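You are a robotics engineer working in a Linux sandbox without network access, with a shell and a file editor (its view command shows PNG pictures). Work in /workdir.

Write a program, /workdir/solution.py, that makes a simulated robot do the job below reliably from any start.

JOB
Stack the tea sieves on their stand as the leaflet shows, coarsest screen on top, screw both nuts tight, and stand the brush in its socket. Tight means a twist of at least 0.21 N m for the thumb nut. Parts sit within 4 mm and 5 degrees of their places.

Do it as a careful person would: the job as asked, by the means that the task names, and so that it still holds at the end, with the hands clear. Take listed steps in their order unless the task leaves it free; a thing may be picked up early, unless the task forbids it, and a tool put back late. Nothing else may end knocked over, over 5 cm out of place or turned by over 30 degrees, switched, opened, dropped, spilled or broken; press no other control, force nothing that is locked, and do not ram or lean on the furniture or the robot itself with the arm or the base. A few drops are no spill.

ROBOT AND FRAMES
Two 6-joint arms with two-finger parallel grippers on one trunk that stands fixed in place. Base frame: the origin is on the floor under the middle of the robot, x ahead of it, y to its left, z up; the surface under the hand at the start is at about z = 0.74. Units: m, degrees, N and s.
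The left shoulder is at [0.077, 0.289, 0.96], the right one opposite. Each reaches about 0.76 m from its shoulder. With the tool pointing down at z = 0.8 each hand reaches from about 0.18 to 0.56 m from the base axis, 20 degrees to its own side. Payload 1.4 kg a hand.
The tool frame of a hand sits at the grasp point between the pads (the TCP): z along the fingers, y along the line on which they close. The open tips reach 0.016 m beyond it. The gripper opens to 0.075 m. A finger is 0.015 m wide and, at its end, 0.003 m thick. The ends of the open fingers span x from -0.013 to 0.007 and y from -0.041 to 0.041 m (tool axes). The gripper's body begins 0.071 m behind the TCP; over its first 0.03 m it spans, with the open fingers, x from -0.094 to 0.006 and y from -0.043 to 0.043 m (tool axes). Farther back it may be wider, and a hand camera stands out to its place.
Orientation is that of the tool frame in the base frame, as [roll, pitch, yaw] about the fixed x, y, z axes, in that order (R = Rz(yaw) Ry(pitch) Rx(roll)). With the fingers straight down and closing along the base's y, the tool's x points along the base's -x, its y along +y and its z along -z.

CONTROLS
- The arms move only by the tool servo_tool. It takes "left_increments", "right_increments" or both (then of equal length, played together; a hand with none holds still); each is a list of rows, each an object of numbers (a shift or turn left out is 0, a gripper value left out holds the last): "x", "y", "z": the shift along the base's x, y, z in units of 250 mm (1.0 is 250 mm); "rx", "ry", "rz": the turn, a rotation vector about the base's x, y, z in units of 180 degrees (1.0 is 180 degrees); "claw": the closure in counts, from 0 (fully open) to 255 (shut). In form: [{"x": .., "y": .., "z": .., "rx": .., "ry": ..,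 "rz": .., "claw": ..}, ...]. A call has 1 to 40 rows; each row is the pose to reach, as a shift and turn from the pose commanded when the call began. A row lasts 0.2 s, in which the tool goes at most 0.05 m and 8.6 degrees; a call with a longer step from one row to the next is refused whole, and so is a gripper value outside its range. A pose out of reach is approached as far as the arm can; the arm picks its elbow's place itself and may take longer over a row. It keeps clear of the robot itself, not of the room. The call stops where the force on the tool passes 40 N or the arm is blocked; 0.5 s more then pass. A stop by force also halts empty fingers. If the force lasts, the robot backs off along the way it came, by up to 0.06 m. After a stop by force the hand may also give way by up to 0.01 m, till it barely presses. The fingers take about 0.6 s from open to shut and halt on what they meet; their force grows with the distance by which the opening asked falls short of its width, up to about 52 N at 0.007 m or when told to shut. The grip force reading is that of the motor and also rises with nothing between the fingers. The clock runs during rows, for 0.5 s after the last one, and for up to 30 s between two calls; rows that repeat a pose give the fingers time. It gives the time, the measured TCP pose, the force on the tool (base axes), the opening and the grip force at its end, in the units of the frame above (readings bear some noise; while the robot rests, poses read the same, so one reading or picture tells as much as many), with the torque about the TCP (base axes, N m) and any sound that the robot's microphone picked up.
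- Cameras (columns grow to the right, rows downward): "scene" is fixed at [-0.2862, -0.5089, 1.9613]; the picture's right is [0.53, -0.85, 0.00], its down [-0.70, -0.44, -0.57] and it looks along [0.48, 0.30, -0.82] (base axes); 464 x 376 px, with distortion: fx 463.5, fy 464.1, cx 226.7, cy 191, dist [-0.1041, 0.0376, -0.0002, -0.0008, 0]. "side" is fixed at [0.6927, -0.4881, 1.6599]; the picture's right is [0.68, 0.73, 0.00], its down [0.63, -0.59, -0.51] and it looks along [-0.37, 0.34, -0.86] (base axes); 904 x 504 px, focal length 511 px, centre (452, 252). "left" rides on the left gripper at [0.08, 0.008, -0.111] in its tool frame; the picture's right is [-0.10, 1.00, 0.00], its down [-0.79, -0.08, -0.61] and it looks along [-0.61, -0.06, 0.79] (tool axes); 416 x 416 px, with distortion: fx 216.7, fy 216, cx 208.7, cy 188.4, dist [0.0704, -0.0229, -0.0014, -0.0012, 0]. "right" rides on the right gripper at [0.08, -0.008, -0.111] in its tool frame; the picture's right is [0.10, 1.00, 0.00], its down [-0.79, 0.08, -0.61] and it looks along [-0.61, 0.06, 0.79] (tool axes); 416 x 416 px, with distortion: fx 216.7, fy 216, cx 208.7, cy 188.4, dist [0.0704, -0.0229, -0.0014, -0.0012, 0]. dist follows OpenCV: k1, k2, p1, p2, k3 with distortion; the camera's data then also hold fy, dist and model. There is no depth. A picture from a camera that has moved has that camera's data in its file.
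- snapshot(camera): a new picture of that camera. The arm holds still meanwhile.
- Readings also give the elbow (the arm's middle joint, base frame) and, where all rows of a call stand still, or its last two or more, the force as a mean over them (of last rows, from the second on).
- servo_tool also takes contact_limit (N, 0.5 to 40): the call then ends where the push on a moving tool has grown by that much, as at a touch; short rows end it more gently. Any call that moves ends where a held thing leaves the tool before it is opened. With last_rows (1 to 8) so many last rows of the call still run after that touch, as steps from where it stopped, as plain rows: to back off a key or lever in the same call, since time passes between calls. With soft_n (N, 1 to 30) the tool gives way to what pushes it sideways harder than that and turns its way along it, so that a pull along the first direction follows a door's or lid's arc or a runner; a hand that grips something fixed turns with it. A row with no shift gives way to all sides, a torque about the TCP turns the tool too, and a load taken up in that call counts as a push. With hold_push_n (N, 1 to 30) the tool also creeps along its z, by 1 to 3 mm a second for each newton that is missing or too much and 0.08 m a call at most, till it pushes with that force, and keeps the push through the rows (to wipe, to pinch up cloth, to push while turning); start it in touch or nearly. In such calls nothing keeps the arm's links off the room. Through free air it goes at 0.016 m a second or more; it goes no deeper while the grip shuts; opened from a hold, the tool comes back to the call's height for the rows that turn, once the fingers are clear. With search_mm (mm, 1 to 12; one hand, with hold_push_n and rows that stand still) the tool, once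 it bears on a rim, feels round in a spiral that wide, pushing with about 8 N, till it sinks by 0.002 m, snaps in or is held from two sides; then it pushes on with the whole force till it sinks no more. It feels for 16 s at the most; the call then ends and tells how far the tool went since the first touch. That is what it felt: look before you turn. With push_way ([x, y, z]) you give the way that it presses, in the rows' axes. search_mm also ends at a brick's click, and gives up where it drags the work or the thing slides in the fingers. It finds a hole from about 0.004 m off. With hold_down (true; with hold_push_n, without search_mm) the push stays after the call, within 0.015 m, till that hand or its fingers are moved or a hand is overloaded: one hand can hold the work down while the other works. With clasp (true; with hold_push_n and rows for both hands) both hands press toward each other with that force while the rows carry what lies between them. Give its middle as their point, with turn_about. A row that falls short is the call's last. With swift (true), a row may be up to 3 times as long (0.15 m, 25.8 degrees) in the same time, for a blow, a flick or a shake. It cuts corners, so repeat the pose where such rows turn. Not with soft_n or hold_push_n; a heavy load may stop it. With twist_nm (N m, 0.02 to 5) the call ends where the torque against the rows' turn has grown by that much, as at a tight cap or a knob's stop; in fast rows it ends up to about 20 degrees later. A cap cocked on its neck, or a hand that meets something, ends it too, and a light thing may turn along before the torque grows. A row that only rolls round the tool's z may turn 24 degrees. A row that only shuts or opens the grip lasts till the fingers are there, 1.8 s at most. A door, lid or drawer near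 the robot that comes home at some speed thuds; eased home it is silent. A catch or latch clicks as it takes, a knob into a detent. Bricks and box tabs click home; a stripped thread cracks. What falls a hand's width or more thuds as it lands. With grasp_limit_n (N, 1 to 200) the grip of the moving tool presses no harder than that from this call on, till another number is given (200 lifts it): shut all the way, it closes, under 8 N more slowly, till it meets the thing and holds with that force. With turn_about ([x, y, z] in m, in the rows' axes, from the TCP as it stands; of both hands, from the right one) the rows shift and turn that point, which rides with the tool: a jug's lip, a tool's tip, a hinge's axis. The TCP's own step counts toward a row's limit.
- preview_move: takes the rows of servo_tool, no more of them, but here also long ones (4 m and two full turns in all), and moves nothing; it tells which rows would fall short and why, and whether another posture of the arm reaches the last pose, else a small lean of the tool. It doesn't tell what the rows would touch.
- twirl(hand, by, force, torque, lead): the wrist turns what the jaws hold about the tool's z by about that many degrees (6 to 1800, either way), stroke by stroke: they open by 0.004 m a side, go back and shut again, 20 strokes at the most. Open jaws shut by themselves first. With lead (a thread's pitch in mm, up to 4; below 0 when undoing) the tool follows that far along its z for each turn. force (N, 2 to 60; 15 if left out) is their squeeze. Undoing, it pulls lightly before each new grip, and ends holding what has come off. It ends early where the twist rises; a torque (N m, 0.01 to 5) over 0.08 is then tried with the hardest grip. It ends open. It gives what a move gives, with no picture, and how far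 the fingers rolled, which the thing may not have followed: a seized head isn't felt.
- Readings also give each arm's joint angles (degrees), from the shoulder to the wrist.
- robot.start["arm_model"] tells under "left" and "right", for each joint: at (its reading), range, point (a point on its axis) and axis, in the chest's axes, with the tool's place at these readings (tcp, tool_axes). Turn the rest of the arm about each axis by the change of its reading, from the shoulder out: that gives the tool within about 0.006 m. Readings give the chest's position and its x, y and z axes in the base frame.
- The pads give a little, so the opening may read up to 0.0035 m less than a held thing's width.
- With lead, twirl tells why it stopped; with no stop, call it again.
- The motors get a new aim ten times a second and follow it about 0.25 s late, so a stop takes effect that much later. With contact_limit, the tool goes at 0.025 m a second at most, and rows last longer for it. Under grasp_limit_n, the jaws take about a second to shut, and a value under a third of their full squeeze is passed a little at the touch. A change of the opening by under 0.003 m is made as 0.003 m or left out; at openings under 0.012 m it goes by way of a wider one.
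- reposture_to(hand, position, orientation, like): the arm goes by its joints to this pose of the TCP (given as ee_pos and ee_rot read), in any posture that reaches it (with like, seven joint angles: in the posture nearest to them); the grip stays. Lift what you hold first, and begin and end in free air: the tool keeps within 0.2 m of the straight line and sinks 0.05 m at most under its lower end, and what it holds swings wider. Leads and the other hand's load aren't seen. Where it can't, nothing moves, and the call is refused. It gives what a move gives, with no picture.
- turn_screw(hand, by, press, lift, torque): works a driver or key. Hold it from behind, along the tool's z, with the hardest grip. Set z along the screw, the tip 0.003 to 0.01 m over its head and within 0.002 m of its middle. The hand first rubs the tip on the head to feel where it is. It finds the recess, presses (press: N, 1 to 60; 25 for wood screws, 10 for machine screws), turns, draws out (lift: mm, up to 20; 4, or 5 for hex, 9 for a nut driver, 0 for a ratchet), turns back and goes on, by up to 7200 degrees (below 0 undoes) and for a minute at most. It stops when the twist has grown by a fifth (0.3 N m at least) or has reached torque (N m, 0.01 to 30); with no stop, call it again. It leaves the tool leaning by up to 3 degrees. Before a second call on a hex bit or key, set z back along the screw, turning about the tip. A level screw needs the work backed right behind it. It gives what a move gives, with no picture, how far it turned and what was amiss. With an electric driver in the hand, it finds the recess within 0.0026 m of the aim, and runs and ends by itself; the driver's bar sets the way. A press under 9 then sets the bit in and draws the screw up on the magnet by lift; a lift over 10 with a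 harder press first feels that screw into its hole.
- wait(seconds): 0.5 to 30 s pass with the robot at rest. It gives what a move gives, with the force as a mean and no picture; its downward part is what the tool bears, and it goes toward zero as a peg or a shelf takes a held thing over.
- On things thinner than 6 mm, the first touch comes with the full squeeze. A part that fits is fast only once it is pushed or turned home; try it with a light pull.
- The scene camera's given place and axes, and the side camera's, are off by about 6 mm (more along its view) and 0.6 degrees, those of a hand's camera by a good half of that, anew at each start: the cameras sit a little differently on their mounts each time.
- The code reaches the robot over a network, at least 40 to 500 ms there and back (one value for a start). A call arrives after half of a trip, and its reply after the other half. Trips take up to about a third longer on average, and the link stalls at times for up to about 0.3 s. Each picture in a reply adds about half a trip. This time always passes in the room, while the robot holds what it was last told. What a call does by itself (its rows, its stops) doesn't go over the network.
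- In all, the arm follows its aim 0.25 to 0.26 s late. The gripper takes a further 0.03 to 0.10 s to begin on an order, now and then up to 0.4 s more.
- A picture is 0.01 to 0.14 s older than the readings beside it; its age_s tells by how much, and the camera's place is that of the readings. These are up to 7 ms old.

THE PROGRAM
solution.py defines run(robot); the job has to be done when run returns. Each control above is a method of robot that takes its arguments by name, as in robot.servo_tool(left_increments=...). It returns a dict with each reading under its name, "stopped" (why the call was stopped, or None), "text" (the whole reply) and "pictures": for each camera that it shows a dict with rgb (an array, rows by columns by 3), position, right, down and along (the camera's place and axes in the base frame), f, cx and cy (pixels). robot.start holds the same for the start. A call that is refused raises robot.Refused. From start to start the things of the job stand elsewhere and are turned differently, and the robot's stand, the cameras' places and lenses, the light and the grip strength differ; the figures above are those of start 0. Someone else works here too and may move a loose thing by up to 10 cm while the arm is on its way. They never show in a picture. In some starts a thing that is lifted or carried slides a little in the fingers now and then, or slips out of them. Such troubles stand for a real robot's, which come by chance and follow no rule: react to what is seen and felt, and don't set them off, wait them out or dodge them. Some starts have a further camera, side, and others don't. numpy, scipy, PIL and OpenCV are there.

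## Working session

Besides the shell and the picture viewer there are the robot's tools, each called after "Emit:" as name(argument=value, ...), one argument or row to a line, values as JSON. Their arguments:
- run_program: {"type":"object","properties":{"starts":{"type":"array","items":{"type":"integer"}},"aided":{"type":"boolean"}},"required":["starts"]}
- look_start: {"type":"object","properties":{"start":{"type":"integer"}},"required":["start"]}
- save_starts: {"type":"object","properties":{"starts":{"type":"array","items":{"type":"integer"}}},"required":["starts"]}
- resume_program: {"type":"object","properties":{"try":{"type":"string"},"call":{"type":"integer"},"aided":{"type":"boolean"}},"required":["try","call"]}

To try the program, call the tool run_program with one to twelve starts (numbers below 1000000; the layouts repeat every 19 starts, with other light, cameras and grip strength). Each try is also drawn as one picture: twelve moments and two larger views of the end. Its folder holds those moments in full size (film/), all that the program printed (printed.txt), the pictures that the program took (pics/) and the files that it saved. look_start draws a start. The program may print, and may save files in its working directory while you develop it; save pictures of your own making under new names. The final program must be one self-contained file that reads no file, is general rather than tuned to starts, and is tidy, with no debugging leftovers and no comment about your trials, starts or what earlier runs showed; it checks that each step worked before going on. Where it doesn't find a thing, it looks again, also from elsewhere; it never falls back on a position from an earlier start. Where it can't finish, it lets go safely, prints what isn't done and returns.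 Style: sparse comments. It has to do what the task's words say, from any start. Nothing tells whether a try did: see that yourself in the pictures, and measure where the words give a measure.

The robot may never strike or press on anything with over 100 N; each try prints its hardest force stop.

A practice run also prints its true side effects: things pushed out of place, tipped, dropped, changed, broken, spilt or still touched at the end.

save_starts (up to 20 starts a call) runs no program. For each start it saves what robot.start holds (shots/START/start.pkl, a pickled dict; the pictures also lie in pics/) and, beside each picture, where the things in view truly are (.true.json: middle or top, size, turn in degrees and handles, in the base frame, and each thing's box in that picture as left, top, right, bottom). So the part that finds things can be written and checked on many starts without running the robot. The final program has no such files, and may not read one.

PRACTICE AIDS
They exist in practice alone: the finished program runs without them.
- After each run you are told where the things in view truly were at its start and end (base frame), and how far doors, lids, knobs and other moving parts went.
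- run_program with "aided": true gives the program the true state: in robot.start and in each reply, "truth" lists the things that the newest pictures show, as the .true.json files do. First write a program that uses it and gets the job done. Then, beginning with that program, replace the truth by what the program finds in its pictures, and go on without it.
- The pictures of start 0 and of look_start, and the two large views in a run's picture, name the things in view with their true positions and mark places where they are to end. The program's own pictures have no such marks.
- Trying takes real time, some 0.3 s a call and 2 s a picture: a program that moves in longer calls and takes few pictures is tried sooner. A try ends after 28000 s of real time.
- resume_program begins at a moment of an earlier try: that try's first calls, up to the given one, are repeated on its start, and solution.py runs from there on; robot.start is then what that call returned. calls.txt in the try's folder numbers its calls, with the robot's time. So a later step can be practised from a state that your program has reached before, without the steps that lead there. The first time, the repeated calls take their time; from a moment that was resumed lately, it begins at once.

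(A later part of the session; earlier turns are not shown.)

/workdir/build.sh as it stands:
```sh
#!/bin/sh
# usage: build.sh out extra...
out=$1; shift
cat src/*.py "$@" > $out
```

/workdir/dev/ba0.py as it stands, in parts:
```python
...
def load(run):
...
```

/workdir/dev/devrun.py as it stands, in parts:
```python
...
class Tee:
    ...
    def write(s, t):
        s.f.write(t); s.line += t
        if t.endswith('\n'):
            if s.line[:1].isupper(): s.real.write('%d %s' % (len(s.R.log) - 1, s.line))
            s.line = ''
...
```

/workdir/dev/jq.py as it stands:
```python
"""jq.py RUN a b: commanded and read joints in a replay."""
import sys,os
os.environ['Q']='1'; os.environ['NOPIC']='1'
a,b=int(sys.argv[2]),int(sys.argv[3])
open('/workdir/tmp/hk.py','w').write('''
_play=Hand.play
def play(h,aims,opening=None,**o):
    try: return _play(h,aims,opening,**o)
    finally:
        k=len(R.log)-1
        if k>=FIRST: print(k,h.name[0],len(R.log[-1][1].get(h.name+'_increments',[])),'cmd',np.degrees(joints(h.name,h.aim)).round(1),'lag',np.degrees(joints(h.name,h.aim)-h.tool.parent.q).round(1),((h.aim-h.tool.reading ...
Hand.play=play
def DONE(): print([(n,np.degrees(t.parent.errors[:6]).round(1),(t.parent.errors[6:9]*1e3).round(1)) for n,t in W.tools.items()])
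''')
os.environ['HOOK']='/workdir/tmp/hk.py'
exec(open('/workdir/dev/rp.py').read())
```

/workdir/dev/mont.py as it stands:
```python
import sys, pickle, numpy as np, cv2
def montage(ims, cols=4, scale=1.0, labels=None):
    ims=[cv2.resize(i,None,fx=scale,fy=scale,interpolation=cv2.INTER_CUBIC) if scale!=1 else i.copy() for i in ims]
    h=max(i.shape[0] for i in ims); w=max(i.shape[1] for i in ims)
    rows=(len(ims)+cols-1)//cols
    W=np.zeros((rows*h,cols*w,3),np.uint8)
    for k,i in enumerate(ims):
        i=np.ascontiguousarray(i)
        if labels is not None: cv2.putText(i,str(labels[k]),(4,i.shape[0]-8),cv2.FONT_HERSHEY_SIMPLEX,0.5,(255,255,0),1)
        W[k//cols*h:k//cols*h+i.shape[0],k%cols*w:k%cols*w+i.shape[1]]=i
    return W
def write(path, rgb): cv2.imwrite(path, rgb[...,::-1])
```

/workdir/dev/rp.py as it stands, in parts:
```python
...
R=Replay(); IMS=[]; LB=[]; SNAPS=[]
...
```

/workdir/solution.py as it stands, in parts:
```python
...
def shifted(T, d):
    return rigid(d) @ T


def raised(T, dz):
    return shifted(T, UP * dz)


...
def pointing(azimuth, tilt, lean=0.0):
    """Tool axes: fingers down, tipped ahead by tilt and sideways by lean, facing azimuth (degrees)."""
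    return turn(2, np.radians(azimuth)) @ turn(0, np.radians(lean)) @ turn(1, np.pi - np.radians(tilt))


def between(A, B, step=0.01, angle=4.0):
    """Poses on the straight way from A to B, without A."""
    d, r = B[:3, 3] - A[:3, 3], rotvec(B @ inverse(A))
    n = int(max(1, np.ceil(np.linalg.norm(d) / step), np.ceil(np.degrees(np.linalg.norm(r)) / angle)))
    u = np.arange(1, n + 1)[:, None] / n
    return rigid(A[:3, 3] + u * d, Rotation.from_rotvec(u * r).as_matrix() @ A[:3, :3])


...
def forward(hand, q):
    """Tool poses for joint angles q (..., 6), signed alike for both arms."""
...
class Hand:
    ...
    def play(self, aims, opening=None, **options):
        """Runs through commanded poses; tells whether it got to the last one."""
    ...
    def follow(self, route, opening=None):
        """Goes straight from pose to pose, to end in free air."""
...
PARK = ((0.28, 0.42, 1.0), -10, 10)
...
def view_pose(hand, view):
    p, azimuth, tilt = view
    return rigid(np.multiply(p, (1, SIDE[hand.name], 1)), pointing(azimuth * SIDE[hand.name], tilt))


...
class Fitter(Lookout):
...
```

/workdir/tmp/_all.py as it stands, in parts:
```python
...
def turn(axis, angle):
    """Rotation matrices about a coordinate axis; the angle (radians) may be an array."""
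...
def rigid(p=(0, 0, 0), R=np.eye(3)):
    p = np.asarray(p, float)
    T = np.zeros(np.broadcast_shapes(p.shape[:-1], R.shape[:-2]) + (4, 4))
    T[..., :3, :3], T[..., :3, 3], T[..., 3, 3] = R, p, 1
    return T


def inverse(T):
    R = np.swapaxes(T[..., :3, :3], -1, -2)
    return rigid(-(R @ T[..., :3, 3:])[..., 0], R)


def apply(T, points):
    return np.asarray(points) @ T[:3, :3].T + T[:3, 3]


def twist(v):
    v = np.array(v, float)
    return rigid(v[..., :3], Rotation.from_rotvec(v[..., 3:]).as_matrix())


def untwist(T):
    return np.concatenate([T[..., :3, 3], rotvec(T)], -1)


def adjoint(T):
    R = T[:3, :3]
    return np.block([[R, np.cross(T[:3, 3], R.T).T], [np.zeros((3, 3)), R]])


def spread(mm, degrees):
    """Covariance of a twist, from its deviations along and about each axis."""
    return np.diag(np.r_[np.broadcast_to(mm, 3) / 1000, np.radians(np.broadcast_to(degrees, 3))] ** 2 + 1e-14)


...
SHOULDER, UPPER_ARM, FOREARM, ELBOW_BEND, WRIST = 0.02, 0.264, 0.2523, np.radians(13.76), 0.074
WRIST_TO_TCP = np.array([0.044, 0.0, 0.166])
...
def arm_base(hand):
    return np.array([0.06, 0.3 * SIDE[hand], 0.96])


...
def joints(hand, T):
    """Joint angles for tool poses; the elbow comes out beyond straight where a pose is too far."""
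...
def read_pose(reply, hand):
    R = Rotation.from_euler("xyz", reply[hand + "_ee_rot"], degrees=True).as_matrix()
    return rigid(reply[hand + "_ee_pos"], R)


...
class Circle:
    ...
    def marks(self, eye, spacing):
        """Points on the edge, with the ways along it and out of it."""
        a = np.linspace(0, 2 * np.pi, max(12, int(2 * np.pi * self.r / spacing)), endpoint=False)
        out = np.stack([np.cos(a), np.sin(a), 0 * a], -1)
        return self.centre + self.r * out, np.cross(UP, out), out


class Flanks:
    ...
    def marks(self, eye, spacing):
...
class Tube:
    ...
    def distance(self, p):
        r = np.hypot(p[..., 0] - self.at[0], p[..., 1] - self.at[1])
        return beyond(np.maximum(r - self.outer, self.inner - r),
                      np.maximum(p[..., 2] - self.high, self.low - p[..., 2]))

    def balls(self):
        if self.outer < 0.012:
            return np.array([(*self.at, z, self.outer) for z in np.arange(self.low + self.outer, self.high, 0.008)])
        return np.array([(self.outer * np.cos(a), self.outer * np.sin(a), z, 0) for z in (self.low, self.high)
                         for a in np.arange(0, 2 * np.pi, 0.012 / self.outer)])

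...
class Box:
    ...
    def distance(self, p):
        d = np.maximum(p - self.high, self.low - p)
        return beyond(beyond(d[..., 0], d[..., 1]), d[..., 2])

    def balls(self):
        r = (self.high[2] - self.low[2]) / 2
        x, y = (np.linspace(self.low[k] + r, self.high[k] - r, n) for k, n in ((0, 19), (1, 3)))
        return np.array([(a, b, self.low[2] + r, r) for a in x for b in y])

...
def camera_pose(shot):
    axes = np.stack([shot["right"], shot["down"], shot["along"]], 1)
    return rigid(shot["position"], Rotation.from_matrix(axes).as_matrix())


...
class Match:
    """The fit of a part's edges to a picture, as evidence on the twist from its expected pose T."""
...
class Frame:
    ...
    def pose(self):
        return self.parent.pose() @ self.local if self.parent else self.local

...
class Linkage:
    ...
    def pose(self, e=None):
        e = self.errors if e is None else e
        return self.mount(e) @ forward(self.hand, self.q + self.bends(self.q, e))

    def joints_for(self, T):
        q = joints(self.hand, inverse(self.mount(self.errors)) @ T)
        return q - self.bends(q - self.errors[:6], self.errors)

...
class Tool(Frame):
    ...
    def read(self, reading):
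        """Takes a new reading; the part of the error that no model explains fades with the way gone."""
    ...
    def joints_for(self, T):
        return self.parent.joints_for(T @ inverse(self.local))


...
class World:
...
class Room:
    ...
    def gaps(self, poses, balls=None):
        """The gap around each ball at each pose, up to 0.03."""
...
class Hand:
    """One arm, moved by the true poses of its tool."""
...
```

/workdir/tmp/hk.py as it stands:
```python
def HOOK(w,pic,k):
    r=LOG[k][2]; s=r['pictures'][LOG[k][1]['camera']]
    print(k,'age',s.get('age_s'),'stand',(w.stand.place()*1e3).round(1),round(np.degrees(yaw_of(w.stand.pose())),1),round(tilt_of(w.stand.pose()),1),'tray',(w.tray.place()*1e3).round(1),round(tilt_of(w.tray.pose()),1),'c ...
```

```bash
cd /workdir; export OMP_NUM_THREADS=1; python dev/jq.py 019_start44 218 240 2>&1 | cut -c1-220; python - <<'E'
import pickle,numpy as np
LOG,M=pickle.load(open('/workdir/runs/019_start44/log.pkl','rb'))
for k in range(225,239):
    r=LOG[k][2]
    print(k,r.get('right_joint angles'),r.get('right_elbow'), r.get('right_ee_pos'))
print(LOG[235][2]['text'])
print(LOG[236][2]['text'])
E
```

```text
218 r 22 cmd [44.4 41.6 54.5 58.2 -0.9  4.3] lag [ 0.2  0.5 -1.1  0.2 -0.1  0.1] [0.8 3.3 1.5] p [422.  57. 948.] F [-2.6, -2.2, -2.2]
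219 r 3 cmd [48.3 41.3 54.7 58.1  0.8  8. ] lag [ 0.2 -0.2 -0.  -0.4  0.1  0.3] [0.  2.2 1.8] p [398.  80. 949.] F [0.4, 0.1, -0.9]
221 r 5 cmd [40.1 42.  53.7 58.8 -2.2  0.3] lag [-0.   0.7 -2.   0.9 -0.3 -0.1] [2.4 2.5 4.4] p [445.  31. 946.] F [-0.2, 0.4, -0.6]
223 r 3 cmd [44.  41.7 54.1 58.6 -0.7  4.1] lag [ 0.2  0.2 -0.5 -0.1  0.3  0.1] [0.3 2.3 0.6] p [423.  56. 950.] F [-1.3, -3.0, -2.1]
225 r 4 cmd [44.7 47.1 47.1 64.2 -0.6  4.7] lag [ 0.2  1.1 -2.1  1.4  0.2  0.4] [-0.5  2.3  0.1] p [420.  59. 937.] F [-1.3, -2.6, -0.9]
227 r 3 cmd [44.5 53.8 35.9 72.2 -1.1  4.5] lag [ 0.   1.4 -2.9  1.8 -0.2 -0.1] [0.1 1.3 1.3] p [421.  60. 929.] F [-2.4, -3.4, -2.2]
228 r 2 cmd [44.3 52.8 37.7 70.7 -1.4  4.1] lag [ 0.   0.1 -0.5  0.1  0.  -0. ] [0.3 0.9 1.5] p [422.  61. 929.] F [1.7, 2.1, 1.0]
229 r 5 cmd [44.3 51.8 41.8 67.5 -1.4  4.1] lag [ 0.   0.1  0.4 -0.8 -0.2 -0. ] [ 0.8  2.1 -2.1] p [422.  60. 923.] F [2.9, 1.9, 2.5]
230 r 2 cmd [44.3 51.6 42.8 66.7 -1.4  4.1] lag [ 0.1  0.3  0.6 -1.  -0.2 -0. ] [ 0.7  2.3 -4.7] p [422.  60. 923.] F [3.1, 3.4, 3.6]
231 r 2 cmd [44.3 51.4 43.7 66.  -1.4  4.1] lag [-0.1  0.7  0.2 -0.9 -0.1 -0.1] [ 2.3  1.4 -7. ] p [420.  60. 923.] F [4.8, 4.1, 5.3]
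232 r 2 cmd [44.3 51.4 43.7 66.  -1.4  4.1] lag [ 0.1  0.5  0.1 -0.6 -0.1 -0.1] [ 0.4  2.  -4.7] p [422.  60. 921.] F [-0.5, 0.1, 2.2]
233 r 3 cmd [44.2 61.5 14.  86.1 -1.3  4.1] lag [-0.   3.1 -6.7  3.5 -0.  -0. ] [0.3 0.4 2. ] p [421.  59. 956.] F [-4.3, -3.4, -1.4]
235 r 2 cmd [44.4 44.5 48.5 62.4 -0.4  4. ] lag [ 0.2 -0.9  0.8 -0.7  0.3 -0.1] [-0.3  0.9  4.6] p [424.  61. 948.] F [8.4, 7.9, 4.3]
237 r 2 cmd [44.1 49.8 32.9 73.6 -0.9  4. ] lag [-0.   0.5 -0.   0.3 -0.1 -0. ] [-0.7 -0.4 -4.6] p [426.  63. 982.] F [-3.9, -4.0, -3.8]
238 r 5 cmd [ 46.5  21.9 100.7  26.   -6.8  -7. ] lag [ 0.2 -0.2  0.2 -0.5 -0.4 -0.1] [-1.4  3.   1.3] p [360.  29. 889.] F [1.1, 1.9, 0.0]
240 r 17 cmd [-28.5  -4.9 103.9  72.2  -5.2 -34. ] lag [-0.2  0.1 -0.4  0.7  0.  -0.4] [-1.7 -0.6  1.2] p [ 281. -418.  998.] F [-0.6, 0.9, -0.6]
240 l 0 cmd [ 26.3  -2.1 100.7  75.1   7.9  33.6] lag [ 0.2 -0.2 -0.5  0.5 -0.3 -0.1] [-1.   1.1  3. ] p [278. 421. 997.] F [-0.1, -0.8, -0.6]
[('left', array([-0.1, -0.2,  0.4, -1. , -2.4,  1.9]), array([-7.7,  0.5, -5.5])), ('right', array([ 0.4,  0.1,  0.2,  1.9, -0.4, -3.8]), array([ 9.1,  4.7, -4.1]))]
225 [44.5, 46.0, 0.0, 49.1, 63.0, 89.2, 4.2] [0.21, -0.1531, 1.144] [0.419, 0.0601, 0.9427]
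226 None None None
227 [44.4, 52.4, 0.0, 38.8, 70.4, 89.1, 4.6] [0.224, -0.1399, 1.1208] [0.4198, 0.0613, 0.9342]
228 [44.3, 52.8, 0.0, 37.9, 70.7, 88.6, 4.2] [0.2252, -0.139, 1.1198] [0.4209, 0.0619, 0.9351]
229 [44.3, 51.6, 0.0, 41.6, 68.3, 88.8, 4.1] [0.2221, -0.1421, 1.1241] [0.4204, 0.0607, 0.9289]
230 [44.3, 51.2, 0.0, 42.4, 67.7, 88.8, 4.1] [0.222, -0.143, 1.1261] [0.4205, 0.0605, 0.9288]
231 [44.4, 50.8, 0.0, 43.1, 67.2, 88.7, 4.2] [0.2198, -0.1429, 1.1272] [0.4189, 0.0614, 0.9285]
232 [44.2, 50.8, 0.0, 43.7, 66.6, 88.8, 4.2] [0.2211, -0.1429, 1.1272] [0.4208, 0.0608, 0.9262]
233 [44.2, 58.8, 0.0, 20.0, 83.0, 88.8, 4.1] [0.2357, -0.1291, 1.0969] [0.4196, 0.0587, 0.9614]
234 None None None
235 [44.2, 45.5, 0.0, 47.4, 63.2, 89.3, 4.1] [0.209, -0.155, 1.145] [0.4238, 0.0614, 0.9546]
236 None None None
237 [44.1, 49.2, 0.0, 32.9, 73.4, 89.3, 4.1] [0.218, -0.1468, 1.132] [0.4253, 0.0619, 0.9888]
238 [46.3, 22.1, 0.0, 100.4, 26.6, 83.6, -6.9] [0.1428, -0.2141, 1.2049] [0.3572, 0.0297, 0.8951]
t: 370.9
left_ee_pos: [0.2866, 0.4122, 1.0002]
left_ee_rot: [-176.8, 9.8, 172.4]
left_ft_force: [0.2, 1.2, -0.1]
left_wrist_torque: [-0.02, -0.02, -0.01]
left_grip_width: 0.0554
left_grasp_force: 0.1
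left_joint angles: [-26.2, -1.9, 0.0, 101.0, 74.6, 81.9, -33.6]
left_elbow: [0.07, 0.3051, 1.224]
right_ee_pos: [0.4238, 0.0614, 0.9546]
right_ee_rot: [177.5, 23.7, -140.2]
right_ft_force: [8.4, 7.9, 4.3]
right_wrist_torque: [-0.08, 0.1, -0.04]
right_grip_width: 0.0435
right_grasp_force: 0.2
right_joint angles: [44.2, 45.5, 0.0, 47.4, 63.2, 89.3, 4.1]
right_elbow: [0.209, -0.155, 1.145]
right joints allow a turn about the tool's z of: [110.0, -120.0]
chest position: [0.0, 0.0001, 0.96]
chest axes: [[1.0, 0.0, 0.0], [0.0, 1.0, 0.0], [0.0, 0.0, 1.0]]
taken
```

```bash
cd /workdir; export OMP_NUM_THREADS=1; cat > tmp/q.py <<'E'
exec(open('/workdir/dev/lib.py').read())
LOG,M=pickle.load(open('/workdir/runs/019_start44/log.pkl','rb'))
st=LOG[0][2]; mount=inverse(read_pose(st,'right'))@camera_pose(st['pictures']['right'])
ims=[]
for k in (224,226,234,236,239):
    s=LOG[k][2]['pictures']['right']; T=camera_pose(s)@inverse(mount); P=read_pose(LOG[k-1][2],'right')
    print(k,s['age_s'],(untwist(inverse(P)@T)*[1e3,1e3,1e3,57.3,57.3,57.3]).round(2),np.degrees(joints('right',T)).round(1))
    ims.append(cv2.resize(s['rgb'],None,fx=1.3,fy=1.3,interpolation=cv2.INTER_CUBIC))
write('/workdir/tmp/a.png',montage(ims[1:4],3,1,[226,234,236]))
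E
python tmp/q.py
```

```text
224 0.043 [-0.43 -0.52  0.61 -0.07  0.01 -0.03] [43.7 41.6 54.3 58.7 -1.   3.9]
226 0.043 [-0.61 -0.03  0.57 -0.13  0.05  0.  ] [44.4 46.3 48.6 63.1 -0.9  4.2]
234 0.041 [-0.6  -0.31  0.45 -0.08  0.04 -0.05] [44.1 59.9 17.9 84.  -1.3  4. ]
236 0.048 [-0.41  0.05  0.83 -0.11  0.08  0.02] [44.2 45.8 47.2 63.3 -0.8  4. ]
239 0.049 [-0.54 -0.64  0.81 -0.12  0.03  0.03] [ 46.2  22.4 100.2  26.6  -6.5  -7. ]
```

View /workdir/tmp/a.png

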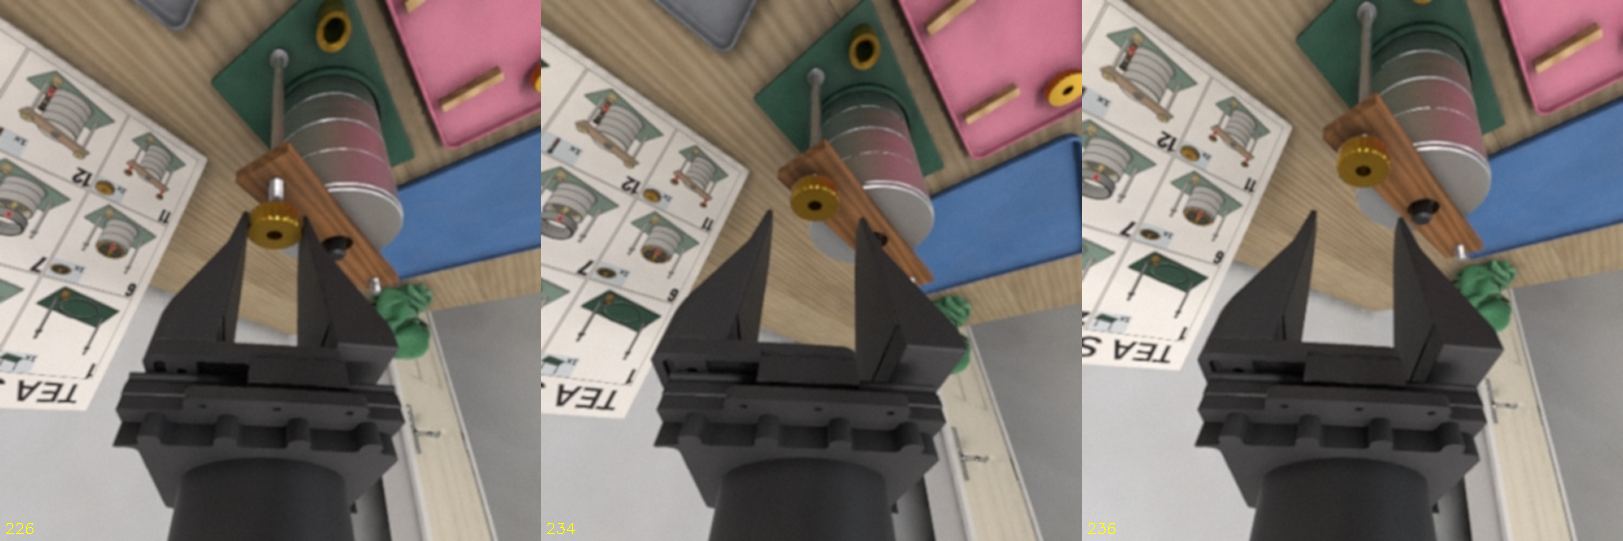

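```bash
cd /workdir; export OMP_NUM_THREADS=1; cat > tmp/hk.py <<'E'
import copy
_t2=World.track
def track2(w,pic):
    k=len(R.log)-1
    if k in (226,234,236):
        tool=pic.tool; cam=tool.camera.pose(); best=None
        T0=inverse(cam)@w.stand.pose()
        for a in np.radians(np.arange(-10,10.1,1)):
          for dz in (-.01,0,.01):
            T=rigid((0,dz,0),turn(0,a))@T0
            G=adjoint(inverse(T))
            m=Match(pic,T,G@spread(6,1.2)@G.T,lambda T:w.marks(pic,w.stand,T))
            if best is None or m.quality+m.likeness>best[0]: best=(m.quality+m.likeness,T@twist(m.twist),m.quality)
        cam2=w.stand.pose()@inverse(best[1]); T2=cam2@inverse(tool.camera.local)
        print(k,'q',best[2],'tool diff',(untwist(inverse(tool.pose())@T2)*[1e3,1e3,1e3,57.3,57.3,57.3]).round(1),'world',((T2-tool.pose())[:3,3]*1e3).round(1),'joints',np.degrees(tool.parent.q).round(1),np.degrees(tool.joints_for(T2)).round(1),file=sys.stderr)
    return _t2(w,pic)
World.track=track2
E
HOOK=tmp/hk.py Q=1 NOPIC=1 python dev/rp.py 019_start44 226 236 2>&1 | cut -c1-330
```

```text
226 q 0.9084527932123336 tool diff [ 4.4 -0.6  0.1 -0.  -1.4  0.1] world [-2.5 -3.3 -1.6] joints [44.4 46.3 48.6 63.1 -0.9  4.2] [44.3 42.7 55.5 58.4 -1.   4.2]
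234 q 0.9387576552930884 tool diff [ 4.2  1.2  1.8  0.   1.4 -0.1] world [-3.4 -1.6 -2.9] joints [44.1 59.9 17.9 84.  -1.3  4. ] [44.3 62.5 13.2 87.4 -1.3  4.1]
236 q 0.7980929219644214 tool diff [-12.3  -0.6 -10.4   0.1  -3.6   0.1] world [ 5.9  4.9 14.2] joints [44.2 45.8 47.2 63.3 -0.8  4. ] [44.1 43.9 48.1 60.7 -0.7  4.2]
```

```bash
cd /workdir; export OMP_NUM_THREADS=1; python dev/jq.py 019_start41 330 341 2>&1 | cut -c1-200 | head -12;  V=1 NOPIC=1 python dev/rp.py 019_start41 332 342 2>&1 | tail -9 | cut -c1-220; python dev/jq.py 019_start56 240 251 2>&1 | cut -c1-200 | head;  V=1 NOPIC=1 python dev/rp.py 019_start56 243 252 2>&1 | tail -8 | cut -c1-220
```

```text
330 r 2 cmd [36.3 51.2 43.1 55.  -1.2 -0.9] lag [-0.  -0.5 -0.3 -0.5 -0.5  0. ] [1.9 3.2 7.4] p [494.  23. 919.] F [3.7, 3.1, 1.8]
331 r 3 cmd [36.3 51.  44.1 54.1 -1.2 -0.9] lag [-0.  -0.6  0.4 -1.1 -0.5  0. ] [1.8 3.  4.8] p [494.  23. 919.] F [-0.1, -0.6, 0.3]
332 r 2 cmd [36.3 50.9 44.7 53.7 -1.2 -0.9] lag [-0.  -0.6  0.7 -1.3 -0.5 -0. ] [1.9 2.7 3.1] p [494.  23. 919.] F [3.6, 1.5, 1.6]
333 r 2 cmd [36.3 50.8 45.2 53.2 -1.2 -0.9] lag [-0.  -0.2  0.4 -1.1 -0.4  0. ] [2.  2.8 1.6] p [494.  23. 919.] F [3.5, 2.2, 2.6]
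334 r 2 cmd [36.3 50.8 45.2 53.2 -1.2 -0.9] lag [-0.  -0.  -0.8  0.7 -0.4 -0.1] [-0.7  0.6  3.6] p [497.  25. 917.] F [2.4, 2.7, 0.8]
335 r 3 cmd [36.3 57.3 24.4 67.6 -0.8 -0.8] lag [ 0.   1.2 -2.7  2.1 -0.1  0. ] [-1.6 -0.7  0.7] p [499.  26. 956.] F [-8.4, -7.2, -3.5]
337 r 3 cmd [36.3 32.4 76.3 25.7 -0.8 -0.8] lag [ 0.1 -1.6  1.2 -1.  -0.3 -0. ] [-1.5  0.6  9.5] p [495.  22. 938.] F [9.0, 6.6, 2.5]
339 r 2 cmd [36.3 33.7 68.6 33.3 -0.5 -0.8] lag [ 0.2 -0.2 -0.7  0.9 -0.1 -0.1] [-1.6  1.3  4.7] p [497.  22. 964.] F [-0.9, -0.1, -3.4]
340 r 9 cmd [45.  27.  93.5 26.2  2.   3.9] lag [ 0.5 -0.2 -0.1  0.2  0.1  0.4] [-2.9  2.5  1.6] p [393.  25. 885.] F [2.0, 1.4, 1.8]
341 r 0 cmd [45.  27.  93.5 26.2  2.   3.9] lag [ 0.3 -0.1 -0.1  0.2  0.1  0.3] [-1.6  1.6  1.3] p [392.  24. 885.] F [2.0, 1.4, 1.8]
[('left', array([ 0.2, -0.1,  0.2,  1.7,  0.4, -0.6]), array([-9.4,  1.7, -5. ])), ('right', array([ 0.1, -0.1, -0.9,  4. ,  0.3,  0.7]), array([-1.3, -0.2, -9.1]))]
      @332 down [-0.4  0.3  1.7] tilt 0.2 0.70 0.93 ('T', 513, 25, 911, -10.0, 0) 1.6
      @333 down [-0.4  0.3  1.6] tilt 0.3 0.70 0.93 ('T', 513, 25, 911, -10.0, 0) 2.6
 @ 336 stand:0.95/0.36/2/82 ring:0.84/0.48/1/18 ring:1.00/0.56/0/18 lid:0.97/0.52/0/53 bar:0.95/0.61/23/104 nut:0.68/0.16/0/31! nut:0.86/0.31/0/44
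   @336 left True [-0.4  0.2  0.4] tilt 0.2 0.86 0.95 ('T', 513, 25, 911, -10.0, 0)
mark 336
@336 screw right tilt 42 248 364
 @ 338 stand:0.10/-0.00/1/56! ring:0.00/-0.01/0/20! ring:0.06/0.01/0/21! lid:0.37/0.06/2/53! bar:0.31/0.02/2/99! nut:0.11/0.07/0/31! nut:0.11/0.04/0/46!
@339 find stand
 @ 341 stand:0.95/0.33/5/138 pan:1.00/0.64/0/18 ring:0.82/0.29/0/21 ring:0.52/0.05/1/24! ring:0.28/-0.08/0/19! lid:0.77/0.52/1/37 bar:0.96/0.63/1/73 nut:0.44/0.03/0/29! tray:1.00/0.65/0/62
240 l 5 cmd [-26.8  40.9 100.7  27.6  28.9  57.9] lag [ 0.   0.7 -0.3  0.2  0.4 -0. ] [-1.1 -0.2 -3.2] p [423.  70. 770.] F [-0.8, 1.9, 2.3]
241 l 2 cmd [-26.8  40.9 100.7  27.6  28.9  57.9] lag [-0.1  0.5 -0.2  0.1  0.  -0.2] [-0.9 -0.6 -2.7] p [423.  70. 770.] F [-2.7, 1.0, 0.7]
242 l 3 cmd [-26.6  35.9  98.9  33.7  29.   58.1] lag [-0.2 -0.4 -0.5 -0.   0.2 -0.3] [ 2.7 -3.4  4.9] p [421.  72. 801.] F [1.5, -1.5, -1.9]
244 l 14 cmd [-22.6  56.   31.2  73.2  25.   58.7] lag [-0.1  0.7 -1.1 -0.1 -0.2 -0.4] [ 2.8 -1.4 -1. ] p [554.  59. 948.] F [-0.1, 0.0, 1.0]
245 l 3 cmd [-24.7  40.4  58.6  60.6  24.5  56.9] lag [-0.1 -0.4 -1.   0.1  0.1 -0.3] [ 2.2 -2.6  8.8] p [513.  58. 941.] F [-8.2, 2.6, -5.1]
247 l 3 cmd [-22.5  55.1  32.   73.1  25.4  59. ] lag [ 0.2 -2.4  2.7 -3.   0.3  0.2] [ 5.3 -0.9 10.4] p [550.  59. 940.] F [-3.4, 1.7, -1.7]
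249 l 2 cmd [-22.7  63.3  14.   87.7  25.3  58.7] lag [ 0.1  2.  -3.9  2.5  0.3 -0.1] [-1.7  1.2 -1. ] p [542.  59. 954.] F [-0.6, 0.0, 0.7]
250 l 21 cmd [ 26.4  -3.4 102.1  77.    6.9  34.3] lag [ 0.1 -0.4 -0.1  0.1 -0.2  0.1] [-0.7  0.8  2. ] p [281. 419. 999.] F [0.3, -0.6, -1.1]
251 r 15 cmd [32.1 26.7 95.6 29.2 -3.2 -9.1] lag [-0.1  0.1 -0.3 -0.   0.1 -0.2] [ 2.4 -0.2  0.8] p [449. -53. 884.] F [-2.7, -1.3, -0.2]
[('left', array([-0.2, -0.2,  0.3, -3.4, -1.6,  1.4]), array([-0.9, -0.2, -2.7])), ('right', array([-0.1,  0.1, -0.3, -1.5, -1.3,  2.3]), array([ 4.5, -2.1, -0.2]))]
@235 bar left [425.  43. 756.] tilt 30 az -90
 @ 243 stand:0.80/0.20/1/86 pan:0.18/0.09/0/19! ring:0.15/-0.63/2/14! lid:1.00/0.58/2/10 bar:0.94/0.54/0/157 nut:0.97/0.54/0/39 nut:1.00/0.54/3/49 tray:0.99/0.41/1/104
   @243 held 0.0373 0.94 tilt 0.6 ('T', 407, 42, 792, -90.0, 1)
   @244 over [-0.3 -2.6 48.4] tilt 9.0 az -91 roll 9
 @ 246 stand:0.33/0.05/4/33! lid:0.80/0.57/0/73 bar:0.95/0.55/0/155 nut:1.00/0.58/0/30 brush:1.00/0.26/0/14 tray:0.93/0.29/0/66
 @ 248 ring:0.29/0.10/0/23! lid:0.27/-0.02/2/49! bar:0.95/0.61/0/155 brush:0.79/0.20/8/14 tray:0.80/0.21/0/55
@249 find stand
 @ 252 stand:0.89/0.33/7/186 pan:0.94/0.49/1/21 ring:0.29/0.03/0/20! ring:0.40/-0.02/1/19! ring:0.51/0.14/3/26! lid:0.85/0.57/0/84 nut:0.93/0.49/2/29 tray:0.91/0.48/0/79
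```

```bash
cd /workdir; export OMP_NUM_THREADS=1; tail -22 runs/019_start46/trace.txt | cut -c1-200; python dev/jq.py 019_start41 600 630 2>&1 | cut -c1-200 | head -24; grep -n "@59\|@6[0-9][0-9]" runs/019_start41/trace.txt | cut -c1-200 | tail -22
```

```text
   @240 held 0.0374 0.94 tilt 0.4 ('T', 404, 155, 793, -86.0, 0)
   @241 over [ 0.6 -1.1 45.9] tilt 8.8 az -98 roll 9
      @251 touch [-0.3 -0.2 16. ] tilt 8.7 0.93 - ('T', 562, 155, 907, -92.0, 9) -1.7
      @252 down [-0.2 -0.2 11.1] tilt 8.6 0.93 - ('T', 562, 155, 901, -92.0, 9) 0.0
   @255 left True [ 0.1  0.2 -0.4] tilt 0.2 0.97 - ('T', 562, 155, 891, -92.0, 0)
mark 255
@255 nut left [356. 157. 744.] tilt 30 az -23
   @263 held 0.0292 0.58! tilt 0.5 ('T', 345, 156, 785, 94.0, 1)
   @264 over [ 0.1 -2.1 29.5] tilt 0.1 az -32 roll 0
      @274 touch [-0.1  0.1  2.1] tilt 0.1 0.67 0.92 ('T', 559, 75, 911, 84.0, 0) 1.4
      @275 down [-0.1  0.1  2.2] tilt 0.2 0.67 0.92 ('T', 559, 75, 911, 84.0, 0) 1.4
      @276 down [-0.   0.1  2. ] tilt 0.3 0.67 0.92 ('T', 559, 75, 911, 84.0, 0) 2.3
   @279 left True [0.1 0.3 0. ] tilt 0.2 0.60 0.94 ('T', 559, 75, 911, 84.0, 0)
mark 279
Trying again, as no hand can turn the nut
Trying again, as no hand can turn the nut
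Trying again, as no hand can turn the nut
Trying again, as no hand can turn the nut
Trying again, as no hand can turn the nut
Trying again, as no hand can turn the nut
Trying again, as no hand can turn the nut
STOPPED, as no hand can turn the nut. Not done: 5
600 l 2 cmd [-14.4  31.4  71.9  53.6   0.9   4. ] lag [-0.1 -0.   0.6 -0.8  0.2  0.7] [ 0.5 -1.  -2.2] p [490. 191. 949.] F [-2.1, 0.7, -1.2]
601 l 26 cmd [-31.3  31.9 118.2  22.1  44.7 -98. ] lag [-0.6  0.   1.1 -2.1 -0.  -0.4] [-3.7 -2.2 -3.1] p [284.  -6. 842.] F [0.8, 0.2, 0.6]
603 l 5 cmd [-31.7  35.5 119.4  17.7  44.5 -98.6] lag [-0.5  0.7 -0.1 -0.7 -0.1  0.3] [-1.8 -2.1 -3.6] p [278.  -7. 819.] F [0.3, -0.3, 0.2]
604 l 2 cmd [-31.5  35.9 118.6  18.1  44.6 -97.8] lag [-0.4  0.6 -0.1 -1.1  0.   0.3] [-0.5 -3.  -2.3] p [280.  -7. 819.] F [-2.5, 0.2, 0.7]
606 l 5 cmd [-31.4  39.4 119.1  13.9  44.7 -97.8] lag [-0.3  0.7  0.4 -1.7  0.1  0.3] [-2.  -1.3 -4.5] p [281.  -8. 800.] F [1.6, 0.2, 0.4]
607 l 2 cmd [-31.4  39.4 119.1  13.9  44.7 -97.8] lag [-0.5  0.6 -0.  -1.1 -0.2  0.1] [-0.9 -2.5 -3.1] p [280.  -6. 798.] F [-0.7, 0.1, 0.5]
608 l 3 cmd [-30.9  32.8 118.5  21.8  45.  -97.9] lag [-0.1 -0.5  0.6 -0.8  0.1  0.3] [-0.7 -0.2  1.8] p [281.  -6. 832.] F [-1.7, -0.2, -1.0]
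610 l 29 cmd [  3.1  69.9  42.8  74.9  43.4 -77.7] lag [-0.6 -1.7  4.3 -3.4  0.5 -0.3] [-2.5 -5.7 -3.4] p [543. 191. 852.] F [2.7, 1.5, -2.2]
611 l 2 cmd [  3.7  71.5  38.4  78.4  43.1 -77.4] lag [-0.2 -0.6  2.1 -1.7  0.1  0.2] [-1.4 -1.7 -3.9] p [544. 192. 857.] F [-4.6, -0.2, 0.1]
613 l 3 cmd [  3.   70.5  43.1  73.2  43.9 -77.1] lag [-0.4 -1.9  2.8 -2.4  0.4  0.4] [-0.  -4.   4.6] p [542. 187. 839.] F [2.6, 1.1, -1.7]
614 l 2 cmd [  2.8  70.3  43.6  72.8  43.8 -77.6] lag [-0.4 -1.7  2.3 -2.1  0.3  0.1] [ 0.2 -4.1  4.8] p [542. 186. 838.] F [-0.6, -0.2, -0.1]
616 l 3 cmd [  2.7  71.2  44.2  71.8  43.8 -77.3] lag [-0.4 -0.8  1.8 -2.   0.3  0.1] [-0.2 -4.2 -0.8] p [541. 186. 833.] F [1.8, 0.4, -0.4]
617 l 2 cmd [  2.7  70.7  44.2  71.9  43.8 -77.6] lag [-0.4 -1.1  1.8 -1.7  0.2 -0. ] [ 0.3 -3.6  2.4] p [542. 185. 834.] F [-0.5, 0.5, -0.9]
618 l 2 cmd [  2.7  71.   44.2  71.8  43.7 -77.6] lag [-0.4 -0.9  1.7 -1.8  0.2 -0. ] [ 0.2 -3.3  0.3] p [541. 186. 834.] F [-0.7, -0.1, -0.3]
619 l 2 cmd [  2.8  70.7  44.2  71.9  43.7 -77.6] lag [-0.3 -1.   1.4 -1.6  0.2 -0. ] [ 0.8 -3.1  2.3] p [541. 185. 834.] F [3.4, 1.0, -0.5]
620 l 6 cmd [  2.8  71.9  44.9  70.   43.7 -77.6] lag [-0.2 -0.1  1.4 -1.8  0.2  0.1] [-0.4 -2.2 -5.1] p [542. 184. 827.] F [-5.7, -0.8, 0.0]
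621 l 6 cmd [  2.7  68.7  51.7  66.3  43.7 -77.7] lag [-0.3 -0.1  1.4  0.1 -0.4  0.1] [-6.6 -2.2 -5.2] p [539. 183. 826.] F [5.2, 0.9, 0.4]
622 l 4 cmd [  2.7  71.4  46.7  68.6  43.7 -77.7] lag [-0.3 -0.3  1.5 -1.3 -0.5  0.3] [-2.2 -1.6 -5.2] p [542. 183. 824.] F [-4.3, -0.2, 0.4]
623 l 7 cmd [  2.7  73.5  47.1  66.1  43.7 -77.7] lag [-0.3 -0.3  1.8 -1.8 -0.5  0.2] [-2.2 -1.6 -6.1] p [542. 183. 805.] F [-3.2, -0.5, 1.3]
624 l 2 cmd [  2.7  73.5  47.1  66.1  43.7 -77.7] lag [-0.3 -0.4  1.3 -1.5 -0.5  0.3] [-1.3 -1.7 -4.1] p [541. 183. 803.] F [2.0, 0.8, -0.6]
625 l 3 cmd [  2.9  70.1  44.   73.   44.3 -78. ] lag [-0.2 -2.4  4.4 -3.   0.1 -0. ] [-2.2 -1.7  1.6] p [543. 184. 842.] F [5.0, -0.2, -0.2]
627 l 3 cmd [  3.1  71.1  33.4  83.9  44.3 -78. ] lag [-0.1 -1.6  4.  -0.7  0.2  0.5] [-7.5 -1.6 -2.1] p [551. 185. 884.] F [-7.9, -1.7, -1.1]
628 l 16 cmd [-15.8  21.3  91.7  57.2 -12.5 -53.7] lag [-0.4 -0.9  1.8 -1.9 -0.3  1.2] [-1.6 -1.2 -2.4] p [412. 203. 921.] F [1.8, -1.1, 0.9]
630 l 8 cmd [-38.1  43.2  57.1  74.9 -14.5 -76.7] lag [-0.5  0.1  0.8 -0.7 -0.3  0.6] [-2.5 -1.8 -4. ] p [412.  24. 923.] F [-3.0, 2.8, -1.2]
243:      @590 wring 2256 M 0.39 b 271 [0.6 1.3 1. ] 0.029 0.63 ('T', 511, 184, 904, 93.0, 0) 
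244:      @591 wring 2259 M 0.32 b 268 [1.1 1.3 0.9] 0.0288 0.63 ('T', 511, 184, 904, 93.0, 0) 
245:      @592 wring 2262 M 0.22 b 264 [1.7 0.7 0.6] 0.0284 0.63 ('T', 511, 184, 904, 93.0, 0) 
246:      @593 wring 2265 M 0.22 b 261 [ 2.4 -0.1  0.8] 0.0283 0.63 ('T', 511, 184, 904, 93.0, 0) 
247:      @594 wring 2268 M 0.35 b 259 [2.8 0.1 0.7] 0.0283 0.63 ('T', 511, 184, 904, 93.0, 0) 
248:      @595 wring 2271 M 0.51 b 257 [2.9 0.1 0.9] 0.0281 0.63 ('T', 511, 184, 904, 93.0, 0) 
249:      @596 wring 2274 M 0.64 b 255 [ 2.9 -0.3  1.1] 0.0283 0.63 ('T', 511, 184, 904, 92.0, 0) 
251:@599 brush left [282.  -6. 744.] tilt 45 az 65
252:   @609 held 0.0128 0.00! tilt 0.9 ('T', 296, -6, 828, 88.0, 1)
253:   @610 over [ 6.8 -0.8 47.5] tilt 0.8 az 87 roll 0
254:      @620 touch [ 0.1 -0.9 23.1] tilt 0.1 0.00! 0.90 ('T', 558, 184, 823, 107.0, 0) 0.0
255:      @621 drag [-1.5  0.1 22.2] tilt 2.0 0.00! 0.90 ('T', 556, 183, 822, 107.0, 2) 0.4
256:      @622 back [-2.1 -1.  20.1] tilt 0.7 0.00! 0.90 ('T', 558, 182, 820, 107.0, 0) 0.4
257:      @623 down [-2.3 -0.9  0.9] tilt 0.7 0.00! 0.90 ('T', 558, 182, 801, 107.0, 0) 1.3
258:   @626 left False [-1.2 -0.9  0. ] tilt 0.0 0.00! 0.85 ('T', 558, 182, 801, 107.0, 0)
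260:@627 find brush
```

```bash
cd /workdir; cat > dev/p3.py <<'E'
def main(R):
    np.set_printoptions(precision=1, suppress=True)
    job = Fitter(R); hand = job.hands[1]; job.hands[0].follow([view_pose(job.hands[0], PARK)])
    def Q(*q): return forward('right', np.radians(q))
    def lag(): return (hand.aim - hand.tool.reading)[:3, 3] * 1e3
    def shots(tag):
        ims = []
        for _ in range(3):
            s = R.snapshot(camera='right')['pictures']['right']
            ims.append((cv2.cvtColor(s['rgb'], cv2.COLOR_RGB2GRAY).astype(np.float32)[:200], camera_pose(s), s['age_s']))
        print('Shots', tag, [np.round(cv2.phaseCorrelate(ims[2][0], im[0])[0], 1).tolist() for im in ims[:2]], [np.round(untwist(inverse(ims[2][1]) @ im[1]) * [1e3, 1e3, 1e3, 57.3, 57.3, 57.3], 1).tolist() for im in ims[:1]], ims[0][2])
    A, B = Q(20, 61.5, 16, 84, -1.3, 4), Q(20, 44.5, 48.5, 62.4, -0.4, 4)
    A, B = raised(A, 0.0), raised(B, 0.0)
    hand.play(list(between(hand.aim, raised(B, .02), .03, 7)) + [B, B]); shots('slow')
    for holds in (1, 2, 4):
        hand.play([A] * 4); hand.play([B] * (1 + holds)); shots('fast %d' % holds)
    hand.play([A] * 4); hand.play([forward('right', q) for q in np.linspace(joints('right', A), joints('right', B), 7)] + [B]); shots('steps')
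    C = rigid((.33, -.25, .95), pointing(0, 15))
    def round_trip(tag):
        lags = []
        for d in ((.03, 0, 0), (-.03, 0, 0), (0, .03, 0), (0, -.03, 0), (0, 0, .03), (0, 0, -.03)):
            hand.play(list(between(hand.aim, shifted(C, d), .03, 7)) + [C, C]); lags.append(lag())
        print('Lag', tag, np.mean(lags, 0), np.std(lags, 0))
    round_trip('clean')
    hand.play([shifted(C, (.01, .008, -.012))] * 2); hand.aim = C
    t0 = hand.reply['t']
    try:
        r = R.reposture_to(hand='right', position=C[:3, 3].tolist(), orientation=Rotation.from_matrix(C[:3, :3]).as_euler('xyz', degrees=True).tolist(), like=hand.reply['right_joint angles'])
        print('Reposture', r['t'] - t0, (C - read_pose(r, 'right'))[:3, 3] * 1e3, repr(r['text'][-400:]))
    except R.Refused as e: print('Refused', e)
    round_trip('after reposture')
    r = R.preview_move(right_increments=[{'x': 0.0}])
    print('Preview', repr(r['text']))
    r = R.preview_move(right_increments=[{'x': 2.0}])
    print('Preview', repr(r['text']))
E
./build.sh solution.py dev/devrun.py dev/p3.py
```

```text
(no output)
```

Emit:
run_program(
  starts=[44],
  aided=true,
)

```text
start 44: the program ran to its end; ended at 40 s after 41 calls; force stops 0; side effects: none; picture: runs/020_start44/film.png
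truly, at the start (base frame, m): sieve stand middle [0.429, 0.137, 0.825], turned -93.0 degrees; catch pan middle [0.455, 0.483, 0.759], turned 88.0 degrees; sieve ring middle [0.323, 0.486, 0.765], turned 88.0 degrees; fine screen middle [0.319, -0.23, 0.756], turned 100.0 degrees; sieve ring middle [0.319, 0.354, 0.765], turned 88.0 degrees; medium screen middle [0.421, -0.085, 0.756], turned 120.0 degrees; sieve ring middle [0.451, 0.351, 0.765], turned 88.0 degrees; coarse screen middle [0.297, -0.107, 0.756], turned 140.0 degrees; sieve lid middle [0.442, -0.208, 0.761], turned 100.0 degrees; clamp bar middle [0.31, 0.14, 0.761], turned -90.0 degrees; screen brush middle [0.254, 0.055, 0.794], turned 90.0 degrees; thumb nut middle [0.255, 0.215, 0.752], turned 90.0 degrees; thumb nut middle [0.255, 0.145, 0.752], turned 90.0 degrees; screen tray middle [0.37, -0.158, 0.746], turned -80.0 degrees; clamp tray middle [0.285, 0.14, 0.752], turned -90.0 degrees; ring tray middle [0.387, 0.419, 0.746], turned -92.0 degrees
truly, at the end (base frame, m): sieve stand middle [0.429, 0.137, 0.825], turned -93.0 degrees; catch pan middle [0.455, 0.483, 0.759], turned 88.0 degrees; sieve ring middle [0.323, 0.486, 0.765], turned 88.0 degrees; fine screen middle [0.319, -0.23, 0.756], turned 100.0 degrees; sieve ring middle [0.319, 0.354, 0.765], turned 88.0 degrees; medium screen middle [0.421, -0.085, 0.756], turned 120.0 degrees; sieve ring middle [0.451, 0.351, 0.765], turned 88.0 degrees; coarse screen middle [0.297, -0.107, 0.756], turned 140.0 degrees; sieve lid middle [0.442, -0.208, 0.761], turned 100.0 degrees; clamp bar middle [0.31, 0.14, 0.761], turned -90.0 degrees; screen brush middle [0.254, 0.055, 0.794], turned 90.0 degrees; thumb nut middle [0.255, 0.215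, 0.752], turned 90.0 degrees; thumb nut middle [0.255, 0.145, 0.752], turned 90.0 degrees; screen tray middle [0.37, -0.158, 0.746], turned -80.0 degrees; ring tray middle [0.387, 0.419, 0.746], turned -92.0 degrees; clamp tray middle [0.285, 0.14, 0.752], turned -90.0 degrees
5 Shots slow [[-0.0, -0.0], [-0.0, 0.0]] [[-0.0, 0.1, -0.0, 0.0, 0.0, 0.0]] 0.029
10 Shots fast 1 [[0.1, -12.1], [0.1, -5.1]] [[-1.1, -1.8, 1.7, 0.8, -0.1, 0.0]] 0.023
15 Shots fast 2 [[0.2, -18.0], [0.0, -4.4]] [[-1.0, 4.2, 0.4, -1.1, -0.1, 0.0]] 0.032
20 Shots fast 4 [[-1.2, 6.9], [0.1, 0.3]] [[0.5, -3.0, 3.8, 1.0, 0.1, -0.0]] 0.046
25 Shots steps [[-0.0, -0.1], [0.0, -0.0]] [[0.0, 0.0, 0.0, -0.0, -0.0, 0.0]] 0.046
31 Lag clean [0.8 0.2 0.3] [1.7 1.  1.5]
33 Reposture 0.8999999999999986 [ 1.  -1.   2.1] '31]\nright_ee_pos: [0.329, -0.249, 0.9479]\nright_ee_rot: [-180.0, 14.7, 180.0]\nright_ft_force: [1.4, 1.0, -1.3]\nright_wrist_torque: [0.02, -0.03, 0.01]\nright_grip_width: 0.0749\nright_grasp_force: 0.1\nright_joint angles: [10.7, -3.1, 0.0, 114.2, 54.5, 92.7, 10.3]\nright_elbow: [0.0661, -0.2991, 1.2239]\nchest position: [0.0, 0.0001, 0.96]\nchest axes: [[1.0, 0.0, 0.0], [0.0, 1.0, 0.0], [0.0, 0.0, 1.0]]'
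39 Lag after reposture [0.8 0.9 1. ] [1.3 0.8 1.1]
40 Preview 'every row is in reach'
41 Preview 'right hand would fall short: row 1 (row 1: joint 4 at its end (1 is at the shoulder); short by 0.271 m and 0.0 degrees; no clear posture reaches the last pose from here)'
calls 41 real 80
```

```bash
cd /workdir; export OMP_NUM_THREADS=1
ls runs/019_start41 | head -20; grep -rn "leant" runs/019_start41/*.txt | head -3 | cut -c1-400; cat > tmp/hk.py <<'E'
_f=Hand.follow
def follow(h,route,opening=None):
    k=len(R.log)
    if k==610:
        room=h.room(); last=h.pose()
        st=inverse(h.world.stand.pose())
        for via in route:
            print('via',(via[:3,3]*1e3).round(),file=sys.stderr)
            for T in between(last,via,.022,7.5):
                q=h.tool.joints_for(T); a2,a3,a4=q[1],q[1]+q[2]-ELBOW_BEND,q[1:4].sum()
                def P(r,z): return arm_base(h.name)+np.array([r*np.cos(q[0]),r*np.sin(q[0]),z])
                e=P(SHOULDER+UPPER_ARM*np.sin(a2),UPPER_ARM*np.cos(a2)); w1=P(SHOULDER+UPPER_ARM*np.sin(a2)+FOREARM*np.sin(a3),UPPER_ARM*np.cos(a2)+FOREARM*np.cos(a3)); w2=T[:3,3]-T[:3,:3]@WRIST_TO_TCP
                def d(pts): return min(s.distance(apply(i,pts)).min() for i,sh in room.things for s in sh.solids)
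                g=room.gaps(T[None])[0]
                print((T[:3,3]*1e3).round(),np.degrees(q).round(),'fore %.3f wrist %.3f gap %.3f'%(d(np.linspace(e,w1,20)),d(np.linspace(w1,w2,8)),g.min()),room.balls[g.argmin()]*1e3,file=sys.stderr)
            last=via
    return _f(h,route,opening)
Hand.follow=follow
E
HOOK=tmp/hk.py Q=1 NOPIC=1 python dev/rp.py 019_start41 610 611 2>&1 | cut -c1-200
```

```text
calls.txt
film
film.png
log.pkl
pics
printed.txt
solution.py
trace.txt
via [282.  -8. 853.]
[282.  -8. 853.] [-31.  30. 117.  27.  45. -98.] fore 0.164 wrist 0.117 gap 0.030 [-2.3  8.1 14.5  1.7]
via [415. 215. 848.]
[293.  11. 853.] [-27.  31. 115.  31.  45. -93.] fore 0.157 wrist 0.110 gap 0.030 [-2.3  8.1 14.5  1.7]
[304.  29. 853.] [-24.  32. 113.  35.  45. -88.] fore 0.147 wrist 0.106 gap 0.030 [-2.3  8.1 14.5  1.7]
[315.  48. 852.] [-20.  34. 111.  40.  45. -83.] fore 0.134 wrist 0.105 gap 0.030 [-2.3  8.1 14.5  1.7]
[326.  66. 852.] [-17.  35. 109.  44.  44. -78.] fore 0.124 wrist 0.097 gap 0.030 [-2.3  8.1 14.5  1.7]
[338.  85. 851.] [-13.  37. 106.  48.  43. -74.] fore 0.117 wrist 0.088 gap 0.030 [-2.3  8.1 14.5  1.7]
[349. 104. 851.] [-10.  39. 102.  53.  43. -69.] fore 0.113 wrist 0.085 gap 0.030 [ -44.    0. -166.   55.]
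[360. 122. 850.] [ -7.  42.  99.  57.  42. -65.] fore 0.115 wrist 0.087 gap 0.030 [-2.3  8.1 14.5  1.7]
[371. 141. 850.] [ -4.  44.  95.  61.  41. -62.] fore 0.120 wrist 0.094 gap 0.027 [-32.3 -28.  -86.   18. ]
[382. 159. 850.] [ -1.  46.  90.  65.  40. -58.] fore 0.129 wrist 0.105 gap 0.023 [-32.3 -28.  -86.   18. ]
[393. 178. 849.] [  1.  49.  85.  69.  39. -55.] fore 0.142 wrist 0.119 gap 0.021 [ -9. -28. -86.  18.]
[404. 196. 849.] [  4.  52.  80.  73.  37. -52.] fore 0.158 wrist 0.134 gap 0.020 [ -5. -31. -60.  14.]
[415. 215. 848.] [  6.  55.  74.  78.  36. -50.] fore 0.175 wrist 0.150 gap 0.030 [-2.3  8.1 14.5  1.7]
via [524. 242. 848.]
[433. 219. 848.] [  7.  57.  69.  78.  37. -52.] fore 0.183 wrist 0.157 gap 0.030 [-2.3  8.1 14.5  1.7]
[451. 224. 848.] [  8.  60.  65.  79.  38. -55.] fore 0.191 wrist 0.164 gap 0.023 [ 25.6  -1.  -28.8   9.5]
[470. 228. 848.] [  8.  62.  61.  79.  39. -58.] fore 0.196 wrist 0.171 gap 0.019 [ 25.6  -1.  -28.8   9.5]
[488. 233. 848.] [  9.  64.  56.  79.  40. -62.] fore 0.201 wrist 0.179 gap 0.023 [ 25.6  -1.  -28.8   9.5]
[506. 237. 848.] [  9.  66.  51.  79.  41. -65.] fore 0.204 wrist 0.186 gap 0.027 [ 25.6  -1.  -28.8   9.5]
[524. 242. 848.] [ 10.  69.  45.  80.  42. -69.] fore 0.206 wrist 0.192 gap 0.030 [-2.3  8.1 14.5  1.7]
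via [541. 184. 848.]
[530. 223. 848.] [  8.  69.  45.  78.  42. -72.] fore 0.192 wrist 0.174 gap 0.018 [ 31.2  -1.  -34.5   9.5]
[536. 204. 848.] [  5.  69.  44.  76.  43. -75.] fore 0.179 wrist 0.157 gap 0.013 [ 31.2  -1.  -34.5   9.5]
[541. 184. 848.] [  3.  70.  43.  75.  43. -78.] fore 0.165 wrist 0.141 gap 0.014 [ -4.   16.4 -44.   10. ]
```

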